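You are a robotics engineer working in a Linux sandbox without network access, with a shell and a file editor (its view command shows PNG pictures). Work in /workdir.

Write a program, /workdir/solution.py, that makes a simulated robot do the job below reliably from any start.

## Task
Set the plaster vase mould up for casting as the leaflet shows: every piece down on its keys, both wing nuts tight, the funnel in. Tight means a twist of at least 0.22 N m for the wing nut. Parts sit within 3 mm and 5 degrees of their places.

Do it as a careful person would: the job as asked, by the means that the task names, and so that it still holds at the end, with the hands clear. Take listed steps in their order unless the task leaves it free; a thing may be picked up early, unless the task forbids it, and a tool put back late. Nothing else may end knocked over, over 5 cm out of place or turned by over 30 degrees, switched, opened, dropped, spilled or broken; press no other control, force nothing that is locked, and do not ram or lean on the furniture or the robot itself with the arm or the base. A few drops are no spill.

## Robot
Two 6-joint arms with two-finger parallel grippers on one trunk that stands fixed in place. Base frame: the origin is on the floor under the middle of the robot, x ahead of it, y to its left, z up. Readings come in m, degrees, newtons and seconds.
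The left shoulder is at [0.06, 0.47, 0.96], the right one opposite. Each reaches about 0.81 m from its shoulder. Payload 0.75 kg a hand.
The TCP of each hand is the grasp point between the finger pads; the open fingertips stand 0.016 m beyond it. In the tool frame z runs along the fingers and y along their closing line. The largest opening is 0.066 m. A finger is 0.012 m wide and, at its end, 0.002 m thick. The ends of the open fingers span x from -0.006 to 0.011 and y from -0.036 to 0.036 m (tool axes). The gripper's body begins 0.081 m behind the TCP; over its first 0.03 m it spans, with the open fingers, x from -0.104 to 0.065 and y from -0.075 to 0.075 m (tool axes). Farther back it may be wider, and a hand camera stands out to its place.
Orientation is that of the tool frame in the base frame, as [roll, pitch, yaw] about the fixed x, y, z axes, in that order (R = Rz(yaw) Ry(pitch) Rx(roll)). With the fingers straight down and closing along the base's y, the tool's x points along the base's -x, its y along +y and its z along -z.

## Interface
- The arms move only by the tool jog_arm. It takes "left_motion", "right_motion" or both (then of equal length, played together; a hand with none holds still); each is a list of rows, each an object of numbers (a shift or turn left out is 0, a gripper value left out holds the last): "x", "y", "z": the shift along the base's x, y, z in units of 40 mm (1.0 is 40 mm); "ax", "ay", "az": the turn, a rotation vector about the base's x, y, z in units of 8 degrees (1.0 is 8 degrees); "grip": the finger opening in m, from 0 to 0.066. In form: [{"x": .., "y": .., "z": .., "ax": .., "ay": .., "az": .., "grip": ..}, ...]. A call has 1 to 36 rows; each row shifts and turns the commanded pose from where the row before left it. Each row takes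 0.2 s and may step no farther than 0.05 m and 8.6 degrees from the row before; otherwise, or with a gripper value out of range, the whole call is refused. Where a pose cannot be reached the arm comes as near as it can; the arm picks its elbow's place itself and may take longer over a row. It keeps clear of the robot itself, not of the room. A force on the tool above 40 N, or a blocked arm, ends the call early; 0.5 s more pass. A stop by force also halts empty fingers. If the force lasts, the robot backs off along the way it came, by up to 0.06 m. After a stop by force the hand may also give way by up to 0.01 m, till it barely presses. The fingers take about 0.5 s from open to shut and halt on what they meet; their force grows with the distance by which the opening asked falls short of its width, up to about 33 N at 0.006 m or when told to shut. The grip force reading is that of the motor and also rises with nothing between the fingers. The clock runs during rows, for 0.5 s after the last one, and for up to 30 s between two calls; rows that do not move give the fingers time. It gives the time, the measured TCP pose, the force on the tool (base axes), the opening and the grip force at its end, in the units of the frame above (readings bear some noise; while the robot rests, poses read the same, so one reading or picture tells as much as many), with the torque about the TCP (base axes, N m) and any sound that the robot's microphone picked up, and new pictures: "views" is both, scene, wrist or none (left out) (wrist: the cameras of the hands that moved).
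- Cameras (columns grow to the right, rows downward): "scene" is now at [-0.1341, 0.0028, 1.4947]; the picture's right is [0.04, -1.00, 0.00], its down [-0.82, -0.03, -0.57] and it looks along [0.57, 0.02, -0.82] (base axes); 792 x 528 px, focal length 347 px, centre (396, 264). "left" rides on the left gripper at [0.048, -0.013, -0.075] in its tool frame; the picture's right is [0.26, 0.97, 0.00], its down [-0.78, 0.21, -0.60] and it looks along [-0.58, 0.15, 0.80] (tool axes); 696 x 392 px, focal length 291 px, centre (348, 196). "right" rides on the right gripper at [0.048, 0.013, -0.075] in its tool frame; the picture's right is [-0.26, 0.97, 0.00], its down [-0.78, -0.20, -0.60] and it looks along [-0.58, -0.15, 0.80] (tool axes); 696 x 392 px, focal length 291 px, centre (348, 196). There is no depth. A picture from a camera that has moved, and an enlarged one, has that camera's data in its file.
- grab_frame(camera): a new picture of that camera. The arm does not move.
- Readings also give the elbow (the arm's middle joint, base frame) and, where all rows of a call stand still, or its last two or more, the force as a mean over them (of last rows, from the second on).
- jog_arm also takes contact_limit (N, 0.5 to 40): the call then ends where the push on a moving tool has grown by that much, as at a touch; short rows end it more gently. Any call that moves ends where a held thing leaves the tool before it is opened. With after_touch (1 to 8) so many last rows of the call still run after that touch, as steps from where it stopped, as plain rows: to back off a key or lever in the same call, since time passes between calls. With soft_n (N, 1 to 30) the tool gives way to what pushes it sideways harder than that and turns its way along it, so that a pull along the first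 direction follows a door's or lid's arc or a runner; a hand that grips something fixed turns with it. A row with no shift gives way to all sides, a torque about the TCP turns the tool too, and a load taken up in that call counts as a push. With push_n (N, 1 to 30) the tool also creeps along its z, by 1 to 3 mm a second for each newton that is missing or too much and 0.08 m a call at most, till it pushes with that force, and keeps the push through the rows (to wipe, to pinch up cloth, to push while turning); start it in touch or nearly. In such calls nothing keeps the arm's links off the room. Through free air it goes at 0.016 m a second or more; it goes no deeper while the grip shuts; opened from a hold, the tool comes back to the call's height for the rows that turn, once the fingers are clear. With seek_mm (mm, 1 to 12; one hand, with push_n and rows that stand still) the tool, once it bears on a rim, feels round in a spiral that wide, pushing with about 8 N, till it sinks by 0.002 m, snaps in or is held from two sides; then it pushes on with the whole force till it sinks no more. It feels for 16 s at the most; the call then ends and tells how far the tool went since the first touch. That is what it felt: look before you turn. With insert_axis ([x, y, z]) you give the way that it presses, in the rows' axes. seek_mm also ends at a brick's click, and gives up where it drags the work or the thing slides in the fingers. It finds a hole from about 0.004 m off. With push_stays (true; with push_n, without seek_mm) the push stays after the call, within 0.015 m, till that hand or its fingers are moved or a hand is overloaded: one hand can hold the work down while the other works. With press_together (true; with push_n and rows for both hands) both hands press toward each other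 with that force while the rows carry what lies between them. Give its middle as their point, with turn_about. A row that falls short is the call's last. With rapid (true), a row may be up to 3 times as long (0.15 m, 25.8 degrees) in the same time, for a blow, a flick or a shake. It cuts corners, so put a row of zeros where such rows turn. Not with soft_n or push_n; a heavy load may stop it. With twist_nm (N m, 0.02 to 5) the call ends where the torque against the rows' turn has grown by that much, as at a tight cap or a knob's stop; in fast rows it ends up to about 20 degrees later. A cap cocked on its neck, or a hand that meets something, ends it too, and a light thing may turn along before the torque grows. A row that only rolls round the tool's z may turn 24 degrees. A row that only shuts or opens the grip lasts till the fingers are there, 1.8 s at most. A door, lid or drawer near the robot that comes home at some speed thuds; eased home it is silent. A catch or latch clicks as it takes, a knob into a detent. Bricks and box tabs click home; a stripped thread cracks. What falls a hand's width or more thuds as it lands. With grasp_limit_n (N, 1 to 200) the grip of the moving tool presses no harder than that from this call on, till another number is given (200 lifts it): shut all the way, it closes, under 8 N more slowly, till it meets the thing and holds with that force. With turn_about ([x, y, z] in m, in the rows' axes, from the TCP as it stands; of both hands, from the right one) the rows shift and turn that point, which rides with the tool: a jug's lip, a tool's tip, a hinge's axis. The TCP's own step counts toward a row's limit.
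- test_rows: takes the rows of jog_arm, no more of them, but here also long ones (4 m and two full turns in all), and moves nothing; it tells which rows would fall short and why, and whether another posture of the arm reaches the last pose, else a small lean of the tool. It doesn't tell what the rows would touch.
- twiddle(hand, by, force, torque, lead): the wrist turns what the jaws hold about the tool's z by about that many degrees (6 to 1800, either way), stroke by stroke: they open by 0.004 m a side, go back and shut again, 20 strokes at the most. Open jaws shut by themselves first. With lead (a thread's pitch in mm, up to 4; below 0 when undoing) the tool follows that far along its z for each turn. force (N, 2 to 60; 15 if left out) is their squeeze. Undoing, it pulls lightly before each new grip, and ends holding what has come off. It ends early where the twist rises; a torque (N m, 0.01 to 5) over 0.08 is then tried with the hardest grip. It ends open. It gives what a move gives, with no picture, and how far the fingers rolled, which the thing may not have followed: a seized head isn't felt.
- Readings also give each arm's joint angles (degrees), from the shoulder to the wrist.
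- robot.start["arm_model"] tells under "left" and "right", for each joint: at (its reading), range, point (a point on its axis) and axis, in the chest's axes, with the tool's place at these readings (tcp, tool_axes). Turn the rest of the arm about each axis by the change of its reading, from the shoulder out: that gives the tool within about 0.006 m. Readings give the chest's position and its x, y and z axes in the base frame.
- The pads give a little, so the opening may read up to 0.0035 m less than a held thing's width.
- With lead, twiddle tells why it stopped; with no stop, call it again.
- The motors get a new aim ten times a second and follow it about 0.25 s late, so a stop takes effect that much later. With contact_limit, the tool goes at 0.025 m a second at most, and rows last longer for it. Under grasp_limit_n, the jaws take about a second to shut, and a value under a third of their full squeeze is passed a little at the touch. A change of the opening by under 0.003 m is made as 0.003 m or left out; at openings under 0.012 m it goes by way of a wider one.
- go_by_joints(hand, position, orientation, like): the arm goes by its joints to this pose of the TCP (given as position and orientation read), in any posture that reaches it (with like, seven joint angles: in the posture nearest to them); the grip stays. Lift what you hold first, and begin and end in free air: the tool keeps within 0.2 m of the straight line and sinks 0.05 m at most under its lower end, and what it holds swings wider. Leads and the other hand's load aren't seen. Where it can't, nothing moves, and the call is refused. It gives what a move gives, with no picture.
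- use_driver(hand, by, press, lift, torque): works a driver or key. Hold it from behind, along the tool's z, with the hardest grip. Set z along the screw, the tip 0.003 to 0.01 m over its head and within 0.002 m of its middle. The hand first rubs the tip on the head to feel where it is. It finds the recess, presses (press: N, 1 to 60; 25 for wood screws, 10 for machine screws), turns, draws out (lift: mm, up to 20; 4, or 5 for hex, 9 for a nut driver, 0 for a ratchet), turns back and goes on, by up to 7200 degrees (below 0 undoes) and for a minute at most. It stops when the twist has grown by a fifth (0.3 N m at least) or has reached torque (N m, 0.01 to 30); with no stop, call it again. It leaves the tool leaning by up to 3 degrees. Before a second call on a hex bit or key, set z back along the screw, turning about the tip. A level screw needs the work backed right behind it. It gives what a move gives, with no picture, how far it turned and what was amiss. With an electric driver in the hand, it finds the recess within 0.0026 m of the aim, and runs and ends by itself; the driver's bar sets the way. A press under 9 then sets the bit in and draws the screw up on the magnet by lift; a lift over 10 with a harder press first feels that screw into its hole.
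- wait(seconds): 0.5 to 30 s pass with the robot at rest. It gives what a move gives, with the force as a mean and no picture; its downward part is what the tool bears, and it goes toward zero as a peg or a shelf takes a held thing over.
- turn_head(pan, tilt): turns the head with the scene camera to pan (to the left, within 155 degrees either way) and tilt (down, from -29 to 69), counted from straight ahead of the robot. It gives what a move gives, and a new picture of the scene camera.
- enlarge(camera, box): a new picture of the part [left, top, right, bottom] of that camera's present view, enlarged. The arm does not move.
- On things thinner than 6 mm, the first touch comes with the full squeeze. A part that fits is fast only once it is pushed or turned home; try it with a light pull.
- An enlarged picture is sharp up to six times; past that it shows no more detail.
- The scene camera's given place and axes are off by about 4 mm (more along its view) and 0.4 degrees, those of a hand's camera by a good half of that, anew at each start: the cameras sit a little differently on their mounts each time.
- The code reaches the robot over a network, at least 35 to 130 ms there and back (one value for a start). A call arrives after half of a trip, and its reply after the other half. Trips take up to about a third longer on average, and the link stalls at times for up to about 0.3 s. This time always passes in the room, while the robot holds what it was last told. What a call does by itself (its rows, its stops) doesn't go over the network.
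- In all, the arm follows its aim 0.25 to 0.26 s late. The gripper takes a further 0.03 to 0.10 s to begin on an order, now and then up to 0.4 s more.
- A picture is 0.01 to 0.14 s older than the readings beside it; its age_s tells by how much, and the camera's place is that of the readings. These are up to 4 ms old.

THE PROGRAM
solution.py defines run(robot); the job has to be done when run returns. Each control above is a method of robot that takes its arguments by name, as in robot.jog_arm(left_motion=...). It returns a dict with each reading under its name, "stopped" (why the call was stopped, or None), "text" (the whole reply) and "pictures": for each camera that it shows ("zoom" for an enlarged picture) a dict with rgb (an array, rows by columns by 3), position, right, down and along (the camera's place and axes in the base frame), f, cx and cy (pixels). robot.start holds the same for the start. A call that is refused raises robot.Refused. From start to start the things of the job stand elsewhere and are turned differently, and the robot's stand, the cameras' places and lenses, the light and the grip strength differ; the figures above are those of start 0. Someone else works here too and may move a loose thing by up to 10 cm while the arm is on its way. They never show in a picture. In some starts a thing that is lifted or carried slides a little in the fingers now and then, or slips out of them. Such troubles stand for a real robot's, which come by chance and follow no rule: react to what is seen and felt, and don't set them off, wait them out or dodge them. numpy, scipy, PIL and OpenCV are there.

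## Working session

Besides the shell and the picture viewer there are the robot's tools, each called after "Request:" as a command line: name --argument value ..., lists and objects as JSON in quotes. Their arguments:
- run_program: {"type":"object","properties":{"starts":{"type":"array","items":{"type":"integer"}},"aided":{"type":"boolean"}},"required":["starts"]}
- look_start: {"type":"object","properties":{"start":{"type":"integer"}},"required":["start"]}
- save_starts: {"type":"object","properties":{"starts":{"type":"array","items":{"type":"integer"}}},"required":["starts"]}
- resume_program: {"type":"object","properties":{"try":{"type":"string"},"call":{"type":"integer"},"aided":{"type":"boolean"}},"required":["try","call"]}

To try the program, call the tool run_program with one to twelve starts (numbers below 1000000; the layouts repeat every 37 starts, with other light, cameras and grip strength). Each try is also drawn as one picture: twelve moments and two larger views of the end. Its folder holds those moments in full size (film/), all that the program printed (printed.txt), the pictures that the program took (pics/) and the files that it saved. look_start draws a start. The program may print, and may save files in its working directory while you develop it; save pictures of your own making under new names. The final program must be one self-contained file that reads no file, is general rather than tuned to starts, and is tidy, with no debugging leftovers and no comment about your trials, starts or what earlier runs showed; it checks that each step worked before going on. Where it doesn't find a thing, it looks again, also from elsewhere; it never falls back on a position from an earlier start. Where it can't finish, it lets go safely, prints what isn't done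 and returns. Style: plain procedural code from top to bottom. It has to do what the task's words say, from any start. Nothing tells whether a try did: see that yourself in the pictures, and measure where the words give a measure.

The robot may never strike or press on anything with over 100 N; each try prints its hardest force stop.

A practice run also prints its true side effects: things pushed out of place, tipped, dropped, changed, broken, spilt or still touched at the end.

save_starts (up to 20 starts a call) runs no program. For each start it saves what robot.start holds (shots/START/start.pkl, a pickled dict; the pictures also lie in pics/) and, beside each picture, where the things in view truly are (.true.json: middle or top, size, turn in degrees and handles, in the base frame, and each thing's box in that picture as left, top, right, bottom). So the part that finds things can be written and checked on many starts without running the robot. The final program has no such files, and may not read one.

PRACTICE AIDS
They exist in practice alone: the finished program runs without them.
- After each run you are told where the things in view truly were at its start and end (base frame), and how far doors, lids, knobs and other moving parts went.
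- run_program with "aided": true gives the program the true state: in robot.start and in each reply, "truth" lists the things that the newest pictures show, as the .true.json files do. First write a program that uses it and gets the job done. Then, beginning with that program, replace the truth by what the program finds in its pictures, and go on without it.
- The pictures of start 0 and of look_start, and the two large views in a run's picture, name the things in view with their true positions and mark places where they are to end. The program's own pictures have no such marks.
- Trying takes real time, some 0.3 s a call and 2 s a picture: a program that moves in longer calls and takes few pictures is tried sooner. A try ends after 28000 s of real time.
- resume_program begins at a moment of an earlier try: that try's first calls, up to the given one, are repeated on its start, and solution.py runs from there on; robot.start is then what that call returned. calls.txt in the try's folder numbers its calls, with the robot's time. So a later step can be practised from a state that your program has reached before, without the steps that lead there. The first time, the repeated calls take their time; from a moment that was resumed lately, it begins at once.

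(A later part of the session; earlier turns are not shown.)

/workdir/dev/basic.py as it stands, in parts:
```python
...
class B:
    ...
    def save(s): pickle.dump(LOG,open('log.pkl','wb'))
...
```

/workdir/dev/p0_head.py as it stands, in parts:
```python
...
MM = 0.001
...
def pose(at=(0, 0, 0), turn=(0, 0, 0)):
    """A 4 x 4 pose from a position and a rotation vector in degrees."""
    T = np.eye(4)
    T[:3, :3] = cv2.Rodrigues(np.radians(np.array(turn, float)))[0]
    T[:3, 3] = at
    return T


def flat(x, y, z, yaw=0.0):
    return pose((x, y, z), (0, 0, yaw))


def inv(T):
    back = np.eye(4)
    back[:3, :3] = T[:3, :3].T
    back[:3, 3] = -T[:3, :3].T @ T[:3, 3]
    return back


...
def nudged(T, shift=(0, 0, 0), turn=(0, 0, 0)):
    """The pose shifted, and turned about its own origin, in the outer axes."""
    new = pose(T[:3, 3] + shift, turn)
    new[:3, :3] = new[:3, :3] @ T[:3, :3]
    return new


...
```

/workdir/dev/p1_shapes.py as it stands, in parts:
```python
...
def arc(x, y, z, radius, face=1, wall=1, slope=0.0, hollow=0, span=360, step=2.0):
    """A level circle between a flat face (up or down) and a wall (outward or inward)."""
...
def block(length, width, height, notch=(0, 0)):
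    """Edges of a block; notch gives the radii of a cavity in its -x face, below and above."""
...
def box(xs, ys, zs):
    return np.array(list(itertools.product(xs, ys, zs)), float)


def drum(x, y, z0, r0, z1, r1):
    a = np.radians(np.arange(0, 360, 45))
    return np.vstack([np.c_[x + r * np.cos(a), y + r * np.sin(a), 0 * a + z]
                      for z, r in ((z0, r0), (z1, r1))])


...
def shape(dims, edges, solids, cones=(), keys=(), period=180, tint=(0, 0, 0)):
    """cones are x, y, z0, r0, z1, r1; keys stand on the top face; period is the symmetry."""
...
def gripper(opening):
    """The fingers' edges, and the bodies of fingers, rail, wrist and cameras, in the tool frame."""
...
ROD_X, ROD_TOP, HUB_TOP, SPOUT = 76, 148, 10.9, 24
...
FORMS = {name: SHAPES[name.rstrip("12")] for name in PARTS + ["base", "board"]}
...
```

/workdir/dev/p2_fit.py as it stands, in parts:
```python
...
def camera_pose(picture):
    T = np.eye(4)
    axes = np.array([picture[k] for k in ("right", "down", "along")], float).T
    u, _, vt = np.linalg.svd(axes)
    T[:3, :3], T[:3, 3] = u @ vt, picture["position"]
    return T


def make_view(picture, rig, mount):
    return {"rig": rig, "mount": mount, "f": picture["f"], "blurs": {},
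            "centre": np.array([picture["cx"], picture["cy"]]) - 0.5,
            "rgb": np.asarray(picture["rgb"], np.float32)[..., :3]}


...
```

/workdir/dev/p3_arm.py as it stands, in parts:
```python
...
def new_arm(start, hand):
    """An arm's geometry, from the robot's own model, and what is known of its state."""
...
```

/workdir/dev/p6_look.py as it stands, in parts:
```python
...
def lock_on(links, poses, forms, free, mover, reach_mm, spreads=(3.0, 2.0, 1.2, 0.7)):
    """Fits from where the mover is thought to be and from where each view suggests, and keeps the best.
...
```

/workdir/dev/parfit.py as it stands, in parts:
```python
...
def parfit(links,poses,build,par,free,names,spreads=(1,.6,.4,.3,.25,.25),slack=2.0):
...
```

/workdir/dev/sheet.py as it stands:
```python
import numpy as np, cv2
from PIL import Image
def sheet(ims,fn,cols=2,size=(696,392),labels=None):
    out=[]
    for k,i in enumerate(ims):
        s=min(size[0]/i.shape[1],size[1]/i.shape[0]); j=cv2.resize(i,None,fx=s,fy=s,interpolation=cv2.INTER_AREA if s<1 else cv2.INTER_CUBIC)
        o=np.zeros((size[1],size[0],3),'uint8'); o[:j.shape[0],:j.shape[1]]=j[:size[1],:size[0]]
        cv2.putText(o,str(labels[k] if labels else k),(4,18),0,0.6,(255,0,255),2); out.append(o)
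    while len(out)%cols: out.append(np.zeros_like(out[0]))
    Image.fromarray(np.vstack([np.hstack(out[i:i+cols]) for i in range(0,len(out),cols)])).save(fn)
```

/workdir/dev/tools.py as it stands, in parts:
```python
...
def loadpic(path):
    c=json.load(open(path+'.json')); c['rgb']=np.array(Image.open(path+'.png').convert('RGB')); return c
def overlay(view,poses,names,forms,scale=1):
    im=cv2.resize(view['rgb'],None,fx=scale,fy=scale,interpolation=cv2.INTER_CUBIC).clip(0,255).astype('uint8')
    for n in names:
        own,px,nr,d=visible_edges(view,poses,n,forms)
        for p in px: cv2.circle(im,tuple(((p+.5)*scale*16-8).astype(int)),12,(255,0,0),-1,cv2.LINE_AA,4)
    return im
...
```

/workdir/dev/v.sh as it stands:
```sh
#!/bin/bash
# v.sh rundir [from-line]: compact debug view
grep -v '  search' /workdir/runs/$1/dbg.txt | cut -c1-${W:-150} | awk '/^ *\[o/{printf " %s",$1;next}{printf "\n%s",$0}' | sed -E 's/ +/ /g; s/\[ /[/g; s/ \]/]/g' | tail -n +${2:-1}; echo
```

```bash
W=130 /workdir/dev/v.sh 012_start10 | grep -v -e settle -e mount
```

```text
FERRY bar left 2.1 [0.372 0.396] 52.7
 sight 0.96 [2.7 -2.4 3.2] [-0.4 1.8 -3.3] bar:1.00/245 nut1:0.93/256 nut2:0.89/154 base:0.73/166 board:0.74/244 [o003]
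 close 37 [0.9 -2.5 8.4] [-0.8 -2.6 3.7]
 sight 0.96 [2.8 -1.8 3.] [-0.3 1.8 -3.3] bar:1.00/244 nut1:0.92/256 nut2:0.91/160 base:0.77/180 board:0.88/144 [o004]
 close 16 [0.1 -1.9 1.1] [-0. 0.2 -0.3]
 sight 0.96 [2.4 -2.1 2.9] [-0.3 1.8 -3.3] bar:1.00/246 nut1:0.94/238 nut2:0.92/128 base:0.76/172 board:0.99/90 [o005]
 close 16 [1.7 -2.4 2.6] [-0.4 -0.4 -0.1]
 sight 0.96 [2.7 -2.2 3.1] [-0.3 1.7 -3.3] bar:1.00/244 nut1:0.92/256 nut2:0.91/164 base:0.78/179 board:0.87/140 [o006]
 close 16 [-0.1 -1.7 -0.4] [-0.4 -0.2 -0.1]
 sight 0.95 [2.5 -2.2 3.1] [-0.3 1.7 -3.3] bar:0.99/244 nut1:0.91/256 nut2:0.88/161 base:0.73/175 board:0.90/131 [o007]
 close 16 [1.2 -1.3 1.3] [-0.2 -0.1 -0.2]
 sight 0.96 [2.5 -2. 2.9] [-0.3 1.7 -3.3] bar:1.00/243 nut1:0.91/256 nut2:0.90/173 base:0.78/178 board:0.78/163 [o008]
 close 16 [-0.2 -0.9 -0.2] [0.1 -0.2 0.]
 grip bar short -0.5 width 0.0353 21.0 [-0.9 0.4 -1.4]
 hold 0.91 [-1.7 0.1 -1.3] [0.5 -0.3 -0.1]
 sight 0.91 [7.3 1.9 -3.4] [-0.3 -0.3 -3.3] Hbar:0.94/268 pink2:0.89/9 board:1.00/152 [o009]
 close 20 [-12. -5.4 0.7] [0.7 3.3 -0.9]
 hold 0.95 [0.1 -0.1 -0.1] [0.5 0. 0.1]
 sight 0.96 [9. 2.5 -5.4] [-0.4 -0.5 -3.4] Hbar:0.99/275 board:1.00/155 [o010]
 close 15 [-1.3 -0.2 1.9] [0.4 0. 0.]
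 put down short -6.1
 put down short -10.6
SLIDE [0.4 0.04] 90 156.5
 sight 0.89 [5.1 1.4 -0.1] [1.2 -0.6 -2.3] base:0.92/298 pink1:0.97/145 board:1.00/113 [o011]
 close 15 [-1.8 -3.7 12.9] [-2.4 -0.3 2.2]
 sight 0.93 [5.6 1.3 -0.4] [1.3 -0.7 -2.2] base:0.96/309 pink1:0.95/153 board:1.00/107 [o012]
 close 10 [-0.7 -0.5 0.] [0. 0.3 -0.6]
 grip base short -1.3 width 0.0073 21.2 [-0.4 -0.6 -1.5]
 sight 0.86 [6.8 -11.4 -4.5] [-0.6 1.6 -1.5] base:0.88/335 board:1.00/168 [o013]
 close 15 [-2.5 12.6 17.9] [1.6 -2.6 1.3]
 sight 0.85 [7. -12. -4.2] [-0.8 1.7 -1.8] base:0.88/361 board:1.00/180 [o014]
 close 10 [-0.2 0.3 0.6] [0. -0.4 0.4]
 grip base short 0.5 width 0.0073 21.0 [1. 0.3 0.6]
 slid [array([-0.3, 0. , 0. , -0.5, -0.2, 0.4]), array([0.4, 0. , -0.2, -0.5, 0.8, 0.6])] [array([2. , 1.3, -0.1]), arra
SEAT foot left 3.9 243.6
 sight 0.81 [3.7 -2.1 2.4] [-0.9 0.4 -2.9] foot:0.87/156 blue2:1.00/73 nut2:0.89/246 base:0.68/226 board:0.98/361 [o015]
 close 35 [-0.1 -1.8 3.7] [0.3 -1.3 3.3]
 sight 0.84 [3.8 -1.7 2.4] [-0.8 0.5 -2.9] foot:0.89/160 blue2:0.98/45 nut2:0.90/269 base:0.75/242 board:0.94/374 [o016]
 close 20 [0.3 -1.6 0.2] [0. -0.3 0.]
 sight 0.85 [4. -1.9 2.2] [-0.8 0.5 -2.9] foot:0.91/160 blue2:0.93/45 nut2:0.91/264 base:0.75/250 board:0.93/373 [o017]
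 close 20 [-0.9 -1. 0.7] [0.1 -0.1 -0.]
 grip foot short 0.8 width 0.0557 21.3 [0.6 0.2 0.6]
 hold 0.88 [-1.5 0.2 0.8] [-0.1 0. -0.1]
 sight 0.88 [3.5 -1.4 2.8] [-0.8 0.9 -4.] Hbase:0.86/736 Hfoot:0.94/296 board:1.00/338 [o018]
 close 157 [-1.6 -0.6 6.4] [-0.4 -0.6 0.9]
 hold 0.87 [-0. -0. -0.] [-0.1 0.1 -0.1]
 sight 0.89 [3.6 -1.4 2.6] [-0.7 0.8 -3.7] base:0.90/90 Hbase:0.90/664 Hfoot:0.91/293 board:0.98/390 [o019]
 close 97 [-0.8 -1.1 -0.3] [-0.5 0.1 -0.3]
 hold 0.9 [0.1 0. 0.] [0. -0.1 0.]
 sight 0.88 [4.1 -1.5 2.6] [-0.5 0.6 -3.5] base:0.97/92 Hbase:0.87/659 Hfoot:0.92/293 board:0.92/320 [o020]
 close 37 [0.1 -1.1 1.1] [0. 0.2 -0.4]
 hold 0.87 [-0. 0. 0.] [0. -0. -0.]
 sight 0.91 [4. -1.5 2.1] [-0.5 0.7 -3.5] base:0.98/182 Hbase:0.89/640 Hfoot:0.94/291 board:0.93/302 [o021]
 close 12 [-0.7 -0.7 0.9] [-0. -0.3 -0.4]
 hold 0.88 [0. -0. -0.] [0. -0.1 0.]
 sight 0.91 [4.2 -1.4 2.] [-0.5 0.7 -3.4] base:0.98/182 Hbase:0.89/640 Hfoot:0.95/294 board:0.92/298 [o022]
 close 12 [0. -1.1 0.9] [0.3 -0.1 -0.]
 hold 0.88 [-0. -0. -0.] [-0. 0. -0.]
 sight 0.92 [4.3 -1.7 2.2] [-0.5 0.7 -3.5] base:0.97/180 Hbase:0.90/644 Hfoot:0.96/293 board:0.94/297 [o023]
 close 12 [0.1 -0.3 -1.2] [-0. -0. -0.]
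 put on short 1.1 [0.8 -0.8 1.1]
 hold 0.87 [0.1 -0. -0.2] [-0. 0.4 -0.]
 sight 0.91 [3.9 -1.4 2.3] [-0.5 0.6 -3.5] base:0.99/179 Hbase:0.88/591 Hfoot:0.96/294 board:0.94/277 [o024]
 seat miss [0.1 0.3 1.] [0.2 -0.1 0.1]
 mould foot 0.95 [1.1 0.3 -0.3] [0. 0.1 0.1] [o025]
SEAT blue1 left 0.8 366.3
 sight 0.92 [5. -1.5 1.6] [-1.5 0.7 -3.2] blue1:0.97/199 pink1:1.00/62 board:1.00/110 [o026]
 close 44 [-0.6 1. 9.4] [1. -2.2 3.3]
 sight 0.92 [4.8 -1.5 1.4] [-1.1 0.8 -3.1] blue1:0.96/202 pink1:1.00/51 board:1.00/109 [o027]
 close 24 [0.1 -0.3 -1.2] [-0.6 0.2 -0.1]
 grip blue1 short -0.7 width 0.0554 20.7 [-0.3 -0.2 -1.]
 hold 0.94 [-0.6 0.1 -1.] [0.1 0. 0.]
 sight 0.85 [2.9 -1.5 2.9] [-0.7 1. -3.9] base:0.75/32 foot:1.00/27 Hbase:0.79/676 Hfoot:0.96/296 Hblue1:1.00/96 blue2:1.00/ [o028]
 close 142 [1.8 0.6 -3.6] [-0.2 -0.1 0.6]
 hold 0.93 [0. -0. 0.] [0. 0. 0.]
 sight 0.84 [2.7 -1.5 2.3] [-0.8 1. -3.7] base:0.94/79 foot:0.10/21 Hbase:0.79/692 Hfoot:0.96/296 Hblue1:1.00/89 blue2:0.91/ [o029]
 close 82 [-1. -0.1 1.8] [0.1 -0. -0.2]
 hold 0.93 [-0. -0. -0.1] [0. 0. -0.]
 sight 0.87 [2.8 -1.4 1.9] [-0.7 1.1 -3.5] base:0.94/105 foot:0.07/15 Hbase:0.87/640 Hfoot:0.87/218 Hblue1:1.00/88 blue2:0.96 [o030]
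 close 22 [-2.1 -1.4 0.9] [-0.4 -0.1 -0.1]
 hold 0.94 [-0. 0. -0.] [-0.1 0. 0.]
 sight 0.87 [3.1 -1.5 1.9] [-0.7 1.1 -3.5] base:0.88/105 foot:0.13/15 Hbase:0.86/627 Hfoot:0.92/196 Hblue1:1.00/89 blue2:0.95 [o031]
 close 12 [-0.9 -0. 0.6] [0.1 0. 0.2]
 hold 0.94 [-0. -0. 0.] [0. -0. -0.]
 sight 0.88 [3.1 -1.4 1.9] [-0.7 1.1 -3.5] base:0.90/104 foot:0.14/14 Hbase:0.88/627 Hfoot:0.91/196 Hblue1:1.00/88 blue2:0.96 [o032]
 close 12 [-0.7 -0.5 -0.] [-0.2 0.2 -0.1]
 hold 0.94 [0. -0. -0.] [0.1 0. -0.]
 sight 0.89 [3. -1.6 1.7] [-0.7 1.1 -3.5] base:0.91/103 foot:0.14/14 Hbase:0.90/633 Hfoot:0.93/193 Hblue1:1.00/88 blue2:0.94 [o033]
 close 12 [-0. -0.4 1.8] [-0.5 -0.2 0.3]
 put on short 1.4 [1. -1.4 1.4]
 hold 0.94 [-0.1 0.1 0.] [-0.1 -0.1 -0.]
 sight 0.81 [3. -1.4 1.9] [-0.7 1.1 -3.4] base:0.88/109 foot:0.07/15 Hbase:0.86/640 Hfoot:0.62/191 Hblue1:0.95/86 blue2:0.95 [o034]
 seat miss [1.2 -0.9 1.4] [0.4 0.2 -0.2]
 mould blue1 0.93 [1.8 -0.8 0.4] [0. 0.1 -0.3] [o035]
SEAT blue2 left 1.4 481.3
 sight 0.94 [4. -2.5 2.3] [-1. 0.2 -2.9] blue2:0.98/210 foot:0.99/94 blue1:0.98/209 pink1:0.99/230 base:0.98/389 board:0.99 [o036]
 close 44 [0.1 -0.2 8.4] [0.2 -1.2 3.]
 sight 0.91 [4.1 -2.3 2.1] [-0.7 0.2 -2.9] blue2:0.95/207 foot:0.97/105 blue1:0.96/212 pink1:0.97/149 base:0.97/302 board:0.8 [o037]
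 close 24 [-0.7 -1.5 -0.] [-0.2 -0.2 -0.2]
 sight 0.92 [4. -2.5 2.3] [-0.8 0.1 -2.8] blue2:0.96/218 foot:0.96/67 blue1:0.95/213 pink1:0.98/200 base:0.97/347 board:0.98 [o038]
 close 24 [0.8 -0.7 0.7] [0.2 -0.1 0.4]
 grip blue2 short -0.3 width 0.0557 20.8 [-0.8 -0.2 -0.8]
 hold 0.95 [-1.2 0.3 -0.8] [-0.5 0.1 -0.5]
 sight 0.83 [2.9 -1.6 3.] [-0.4 0.6 -4.] base:1.00/24 foot:0.87/30 Hbase:0.82/620 Hfoot:0.61/190 Hblue1:0.98/241 Hblue2:1.0 [o039]
 close 142 [1. -1.7 2.6] [-0.7 -0.1 0.3]
 hold 0.92 [-0. 0. 0.] [-0.1 0.1 -0.1]
 sight 0.84 [3.4 -1.8 3.1] [-0.5 0.6 -4.] base:0.92/66 foot:0.69/16 blue1:1.00/9 Hbase:0.87/695 Hfoot:0.54/190 Hblue1:0.97/2 [o040]
 close 82 [-1. 1. -3.4] [0.6 0.1 -0.4]
 hold 0.28 [2.5 -2.2 -7.1] [0.4 1.6 4.1]
```

```bash
cd /workdir/runs/012_start10; ls pics | grep png | tail -8 | tr '\n' ' '; python3 - <<'E'
from PIL import Image
import glob,numpy as np
fs=sorted(glob.glob('pics/*.png'))
a=Image.open(fs[-1]).convert('RGB'); b=Image.open('o035_mould.jpg')
im=Image.new('RGB',(1488,528)); im.paste(a,(0,0)); im.paste(b,(696,0)); im.save('/tmp/o.png')
E
tail -5 calls.txt; tail -4 moves.txt | sed -E 's/ +/ /g'; ls film
```

```text
258_left.png 262_left.png 264_left.png 270_left.png 271_zoom.png 278_left.png 279_zoom.png 285_left.png 241 543.2 s jog_arm
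242 546.1 s jog_arm
243 549.3 s jog_arm
244 552.5 s jog_arm
245 552.5 s grab_frame
543.2 l 1 n11 want [-0.33 0.64 -0.27 0.18 0.58 0.16] miss [ 0.49 0.12 0.37 -0.06 0.06 0.28] way [ 1 1 1 1 -1 -1] bias [-0.33 -0.7 -1.03 -0.09 0.86 0.3 ] mm [5.2 1.1 3.4] F [4.0, -3.0, 6.0]
546.1 l 1 n11 want [ 0.49 0.12 0.37 -0.06 0.06 0.28] miss [-0.22 -0.18 0.11 -0.14 -0.38 0.44] way [ 1 1 1 1 -1 -1] bias [ 0.16 -0.57 -0.65 -0.15 0.92 0.57] mm [-2.9 -0.7 -1.3] F [0.4, -1.4, 4.9]
549.3 l 1 n12 want [-0.22 -0.18 0.11 -0.14 -0.38 0.44] miss [ 0.02 0.12 -0.54 0.13 0.49 -0.29] way [ 1 1 1 1 -1 -1] bias [-0.06 -0.76 -0.54 -0.28 0.54 1.02] mm [ 0. 1. -1.5] F [1.0, -2.7, 5.0]
552.5 l 1 n12 want [ 0.02 0.12 -0.54 0.13 0.49 -0.29] miss [-0.07 -0.17 0.02 -0.26 -0.37 0.06] way [ 1 1 1 1 -1 -1] bias [-0.05 -0.63 -1.08 -0.16 1.03 0.73] mm [-2.2 0.3 -1.7] F [0.5, -1.1, 3.6]
00_0s.png
01_28s.png
02_64s.png
03_84s.png
04_110s.png
05_146s.png
06_188s.png
07_241s.png
08_305s.png
09_363s.png
10_453s.png
11_553s.png
```

View /tmp/o.png

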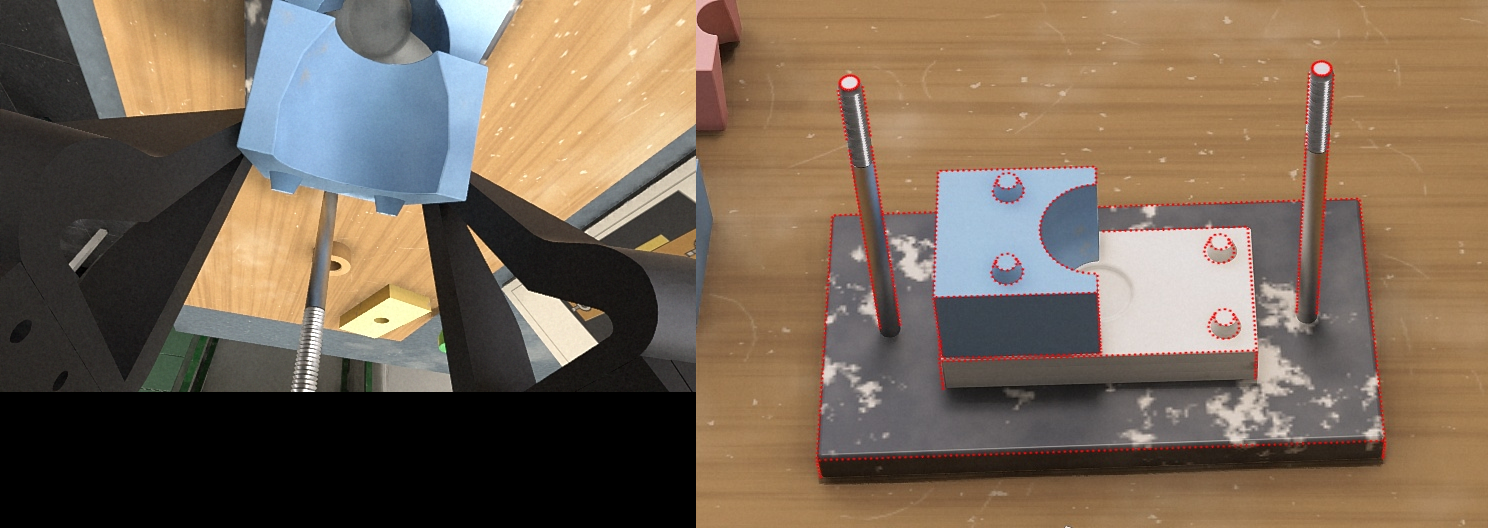

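```bash
cd /workdir/runs/012_start10; python3 - <<'E'
from PIL import Image
import glob,numpy as np
fs=sorted(glob.glob('pics/*.png')); print([f[5:] for f in fs[-22:]])
a=Image.open('pics/252_zoom.png' if 'pics/252_zoom.png' in fs else [f for f in fs if 'zoom' in f][-3]).convert('RGB')
w=Image.open([f for f in fs if 'left' in f][-6]).convert('RGB')
im=Image.new('RGB',(1500,600)); im.paste(a.crop((100,320,300,500)).resize((666,600),Image.BICUBIC),(0,0)); im.paste(w.resize((834,470),Image.BICUBIC),(666,0)); im.save('/tmp/o.png')
E
cat /workdir/dev/parfit.py
```

```text
['224_left.png', '225_zoom.png', '227_left.png', '228_zoom.png', '232_left.png', '233_zoom.png', '239_left.png', '240_zoom.png', '242_left.png', '243_zoom.png', '251_zoom.png', '252_zoom.png', '253_zoom.png', '254_zoom.png', '258_left.png', '262_left.png', '264_left.png', '270_left.png', '271_zoom.png', '278_left.png', '279_zoom.png', '285_left.png']
from scipy.spatial import cKDTree
def parfit(links,poses,build,par,free,names,spreads=(1,.6,.4,.3,.25,.25),slack=2.0):
    par0=dict(par); col={n:6*k for k,n in enumerate(free)}; N=6*len(free)
    for sp in spreads:
        forms=build(par); alt=[build({**par,n:par[n]+.01}) for n in names]
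        H=np.zeros((N+len(names),)*2); g=np.zeros(len(H)); errs=[]
        for name,(e,sl) in free.items():
            s,t=gap(e,poses[name]); w=1/np.r_[np.array(sl[:3])*MM,np.radians(sl[3:])]**2; i=np.arange(6)+col[name]; H[i,i]+=w; g[i]+=w*np.r_[s,np.radians(t)]
        for k,n in enumerate(names): H[N+k,N+k]+=1/slack**2; g[N+k]+=(par0[n]-par[n])/slack**2
        for view,name in links:
            own,px,nr,d=visible_edges(view,poses,name,forms)
            if len(own)<4: continue
            spread=np.maximum(sp*MM*view['f']/d,.8); off,st=edges_across(view,px,nr,spread)
            pull=st*np.exp(-.5*(off/spread[:,None])**2); tot=pull.sum(1); err=(pull*off).sum(1)/(tot+1e-9); w=tot/(tot+.2)/(1+spread**2)
            errs.append((err*d/view['f']/MM)[tot>.3])
            cam=poses[view['rig']]@view['mount']; pts=carry(poses[name],own)
            rate=np.c_[nr*view['f'],-np.sum(nr*(px-view['centre']),1)]/d[:,None]@cam[:3,:3].T
            J=np.zeros((len(own),len(g)))
            for key,sg in((name,1),(view['rig'],-1)):
                if key in free: J[:,col[key]:col[key]+6]+=sg*np.c_[rate,np.cross(pts-poses[key][:3,3],rate)]
            eye=carry(inv(poses[name]),cam[:3,3])
            for k,a in enumerate(alt):
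                o2=outline(a[name],eye)[0]; dd,ii=cKDTree(o2).query(own); dp=(o2[ii]-own)*(dd<3e-5)[:,None]
                J[:,N+k]=np.sum((dp@poses[name][:3,:3].T)*rate,1)/.01
            H+=J.T@(J*w[:,None]); g+=J.T@(w*err)
        x=np.linalg.solve(H,g)
        for n,c in col.items(): poses[n]=nudged(poses[n],x[c:c+3],np.degrees(x[c+3:c+6]))
        for k,n in enumerate(names): par[n]+=x[N+k]
    sd=np.sqrt(np.diag(np.linalg.inv(H)))[N:]
    print('rms mm',np.concatenate(errs).std().round(3),' '.join(f'{n}={par[n]:.2f}({s:.2f})' for n,s in zip(names,sd)))
    return par
```

View /tmp/o.png

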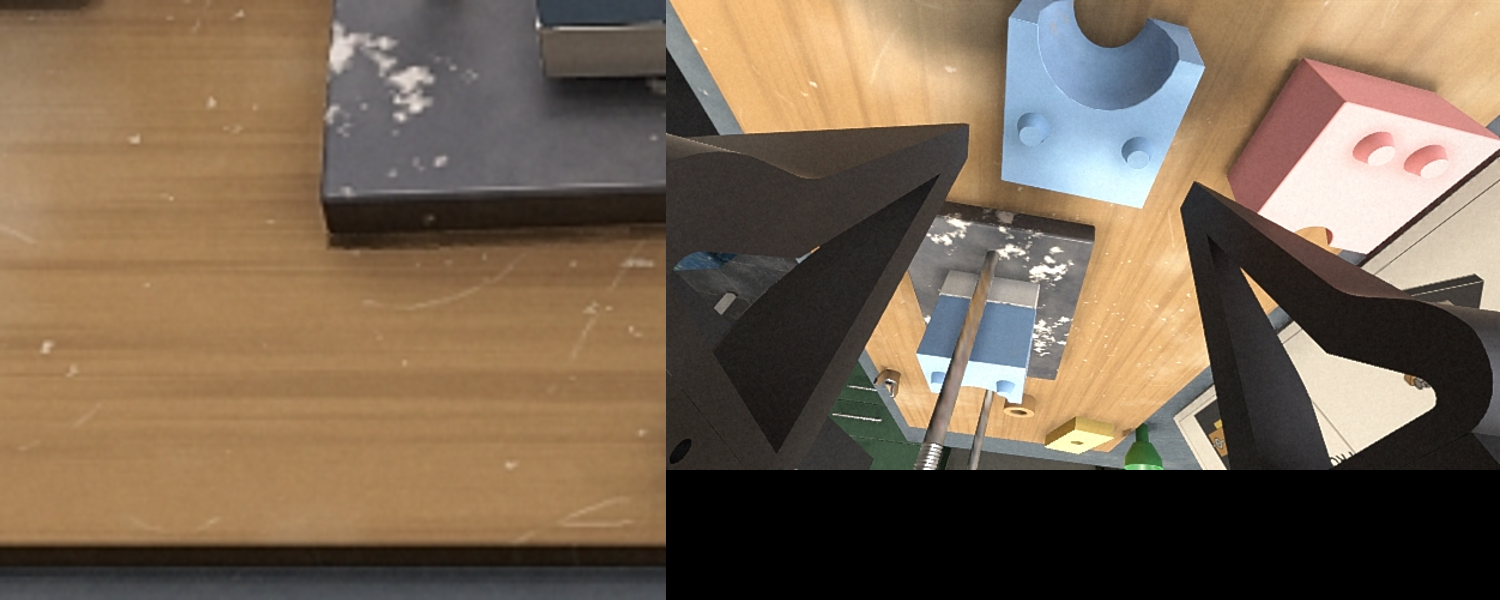

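```bash
cd /workdir/dev; cat > /tmp/a.py <<'E'
exec(open('/workdir/dev/tools.py').read()); exec(open('/workdir/dev/parfit.py').read())
R='/workdir/runs/012_start10/pics/'
st=pickle.load(open('/workdir/shots/10/start.pkl','rb')); arm=new_arm(st,'left')
def build(p):
    e=[x.copy() for x in block(p['L'],p['W'],p['z1']-p['z0'])]
    for x in e: x[:,2]+=p['z0']*MM
    e+=[arc(x,0,ROD_TOP,3.05,slope=1,step=.7) for x in(-p['rx'],p['rx'])]
    base=shape((200,110,p['z1']),e,[box((-99,99),(-54,54),(2,12))]+[drum(x,0,12,3.7,147,3.7) for x in(-76,76)],cones=[(x,0,lo,r,hi,r) for x in(-p['rx'],p['rx']) for lo,hi,r in((16,116,3.7),(120,146,3.95))],keys=[(-40,0),(40,0)])
    return FORMS|{'base':base}
P={'base':flat(.4025,.039,.76,93),'board':flat(.434,.037,.75,-90),'blue2':flat(.4325,.2165,.76,-90),'pink1':flat(.5325,.2175,.76,90)}
P['foot']=P['base']@pose((0,0,.014)); P['blue1']=P['base']@pose((.028,0,.032))
links=[]; free={}
z=loadpic(R+'254_zoom'); P['head']=camera_pose(z); free['head']=(P['head'],(5,5,5,.5,.5,.5))
par=dict(L=200,W=110,z0=2,z1=14,rx=76); F=build(par)
v=make_view(z,'head',np.eye(4)); L=[(v,n) for n in('base','foot','blue1')]
sh,P=lock_on(L,P,F,{'head':free['head']},'head',15); print(sh); links+=L
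v=make_view(loadpic(R+'252_zoom'),'head',np.eye(4)); links+=[(v,n) for n in('base','foot','blue1','blue2','pink1')]
views=[]
for k in('258_left','262_left','264_left'):
    p=loadpic(R+k); P[k]=nudged(camera_pose(p)@inv(arm.told_mount),(.004,-.0025,.0022),(-.8,.2,-2.9))@arm.told_mount
    v=make_view(p,k,np.eye(4)); L=[(v,n) for n in('base','foot','blue1','blue2','pink1')]; F[k+'h']=gripper(.066); 
    free[k]=(P[k],(10,10,10,3,3,3)); sh,P=lock_on(L,P,F,{k:free[k]},k,10); print(sh); links+=L; views.append(v)
for n in('blue2','pink1'): free[n]=(P[n],(3,3,.05,.05,.05,3))
for n in('foot','blue1'): free[n]=(P[n],(3,3,3,1,1,3))
free['base']=(P['base'],(.01,.01,.01,.01,.01,.01))
par=parfit(links,P,build,par,free,list(par))
for n in('foot','blue1'): print(n,((inv(P['base'])@P[n])[:3,3]*1000).round(2))
Image.fromarray(overlay(views[2],P,['base','foot','blue1'],build(par),4)[600:1500,700:1700]).save('/tmp/o.png')
E
OMP_NUM_THREADS=1 python3 /tmp/a.py
```

```text
0.9476793248945148
0.8904538341158059
0.8490566037735849
0.8536392405063291
rms mm 0.212 L=200.09(0.14) W=108.77(0.10) z0=0.36(0.14) z1=13.49(0.12) rx=76.34(0.06)
foot [-0.38 -0.84 13.32]
blue1 [27.08 -1.02 31.9 ]
```

```bash
cd /workdir/runs/012_start10; grep -E 'settle|close|SEAT' dbg.txt | sed -n '22,200p' | sed -E 's/ +/ /g; s/\[ /[/g; s/ \]/]/g' | awk '/close/{printf "\nC%s:",$2;next}/SEAT/{printf "\n%s",$0;next}{printf " %s %s %s",$2,$3,$4}'; echo; python3 - <<'E'
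import re
L=[l.split() for l in open('calls.txt')]; t=[float(l[1]) for l in L]; k=[l[3] for l in L]
import collections
d=collections.defaultdict(list)
for i in range(1,len(L)): d[k[i-1]+'>'+k[i]].append(t[i]-t[i-1])
for a,b in d.items(): print(a,len(b),round(sum(b)))
E
sed -E 's/ +/ /g; s/\[ /[/g; s/ \]/]/g' moves.txt | awk '$1>415 && $1<450' | cut -c1-200
```

```text
 [-1.9 0.6 -0.3] [-0. 0.7 0.]
C15:
C15: [1. 0.1 0.8] [0. -1.9 0.7] [-0.8 0.7 -0.3] [-0.7 -0.1 -0.5]
C10:
C15: [0.2 -1.7 -1.5] [-0.8 2.4 0.5] [0.3 -1.2 -1.8] [-0.7 0.4 1.]
C10:
SEAT foot left 3.9 243.6
C35: [1.7 0.1 2.] [0.4 -0.3 -0.]
C20: [-0.9 -0.3 0.4]
C20:
C157: [1.3 -1.5 2.8] [-1.5 0.3 -1.5] [-0. 1.2 -1.5] [0.5 -0.6 0.8] [-0.7 -0.1 -0.4]
C97: [0.3 -0.3 0.9]
C37: [1.2 0.6 1.4] [-2.3 -0.2 -0.9] [0.4 0.4 0.3] [0.6 -0.6 0.3] [-1.1 0. 0.4]
C12: [1.6 0.4 0.1] [-0.9 0. -0.8] [0.5 0. 0.2] [-0.2 -0.4 0.8]
C12: [-0.6 0.9 -1.4] [1.2 -0.7 2.3] [-0.2 0.3 -1.3]
C12:
SEAT blue1 left 0.8 366.3
C44: [-0.3 -0.1 -1.5]
C24:
C142: [-1.1 -1.3 -0.7] [0. 1.2 0.9] [0. 0.6 -2.3] [0.5 -0.9 0.2] [-0.6 -0.2 1.3]
C82: [0.6 0.7 -0.] [-0.5 -1.5 1.3] [-0. 1.2 -0.1] [0.9 1.6 -1.1] [-1.2 -0.9 0.8]
C22: [-0.1 -0.3 0.5]
C12: [1.4 0.5 0.9] [-0.7 -0. -1.] [-0. -0.4 -0.1]
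C12: [0.1 -1.1 0.4] [-1.2 1.8 -0.2] [0.6 -2.1 0.7] [0.3 -0.2 1.6]
C12:
SEAT blue2 left 1.4 481.3
C44: [0.8 0.6 0.8] [-0.8 -0.2 -0.2]
C24: [0.7 0.3 0.5]
C24:
C142: [-1.7 -0.1 -3.] [-0.3 0.7 -0.5] [1. -0.5 2.9] [0.7 -1.4 2.4] [-0.8 1.5 -3.5]
C82: [1. 3. -5.2] [-5.2 -1.1 -3.4] [2.9 0.7 1.3] [-0. -1. 1.5] [2.2 -0.3 1.7]
jog_arm>go_by_joints 9 7
go_by_joints>jog_arm 4 25
go_by_joints>turn_head 1 1
turn_head>enlarge 1 1
enlarge>enlarge 12 1
enlarge>jog_arm 23 95
jog_arm>jog_arm 109 353
jog_arm>grab_frame 41 2
grab_frame>jog_arm 22 59
grab_frame>enlarge 18 2
go_by_joints>enlarge 4 0
419.4 l 1 n14 want [0.13 3.5 5.2 -0.16 -8.61 0.13] miss [-0.14 -0. 0. 0.11 0.03 -0.07] way [1 1 1 1 -1 1] bias [0.01 -1.02 -0.98 -0.03 0.74 -0.21] mm [-0.6 -0.7 0.] F [0.7, 0.1, 0.1]
422.5 l 1 n12 want [-0.14 -0. 0. 0.11 0.03 -0.07] miss [0.23 -0.22 0.14 -0.22 -0.33 0.31] way [1 1 1 1 -1 1] bias [-0.13 -1.02 -0.98 0.08 0.77 -0.27] mm [0.5 1.5 -1.3] F [-1.3, -0.1, 0.3]
425.7 l 1 n12 want [0.23 -0.22 0.14 -0.22 -0.33 0.31] miss [-0.12 -0.16 0.31 0.11 -0.12 -0.15] way [1 1 1 1 -1 1] bias [0.1 -1.23 -0.84 -0.14 0.44 0.03] mm [0. -1.2 0.1] F [-1.0, 1.1, -0.1]
428.8 l 1 n12 want [-0.12 -0.16 0.31 0.11 -0.12 -0.15] miss [-0.12 0.28 -0.29 -0.18 0.46 -0.16] way [1 1 1 1 -1 1] bias [-0.02 -1.39 -0.53 -0.04 0.32 -0.12] mm [-0.9 -1.6 1.1] F [2.0, -0.7, 0.5]
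432.0 l 1 n12 want [-0.12 0.28 -0.29 -0.18 0.46 -0.16] miss [0.12 -0.2 0.22 0.13 -0.19 0.28] way [1 1 1 1 -1 1] bias [-0.14 -1.11 -0.82 -0.22 0.78 -0.28] mm [1.2 0.9 -0.8] F [-0.4, 0.2, -0.3]
436.7 l 1 n11 want [0.2 0.3 1.3 0.16 -2. 0.09] miss [0.04 0.14 -0.36 -0.04 0.42 0.29] way [1 1 1 1 -1 1] bias [-0.02 -1.32 -0.6 -0.08 0.59 -0.] mm [0.1 0.3 -0.5] F [0.7, -0.5, 1.0]
441.7 l 1 n12 want [0.08 -0.11 0.07 -0.01 0.1 0.29] miss [-0.19 -0.19 0.17 0.13 -0.29 -0.73] way [1 1 1 1 -1 1] bias [0.02 -1.18 -0.97 -0.12 1.01 0.29] mm [-1.4 -0.5 -0.9] F [-1.6, 0.1, -0.2]
444.8 l 1 n12 want [-0.19 -0.19 0.17 0.13 -0.29 -0.73] miss [0.15 0.03 0.14 -0.26 -0.11 0.36] way [1 1 1 1 -1 1] bias [-0.18 -1.37 -0.8 0. 0.72 -0.43] mm [0.7 0. 1.] F [0.7, -0.2, 0.6]
448.0 l 1 n12 want [0.15 0.03 0.14 -0.26 -0.11 0.36] miss [-0.05 0.15 -0.27 0.22 0.23 -0.22] way [1 1 1 1 -1 1] bias [-0.02 -1.33 -0.66 -0.25 0.61 -0.08] mm [0. 0.4 0.1] F [0.8, 0.5, -0.2]
```

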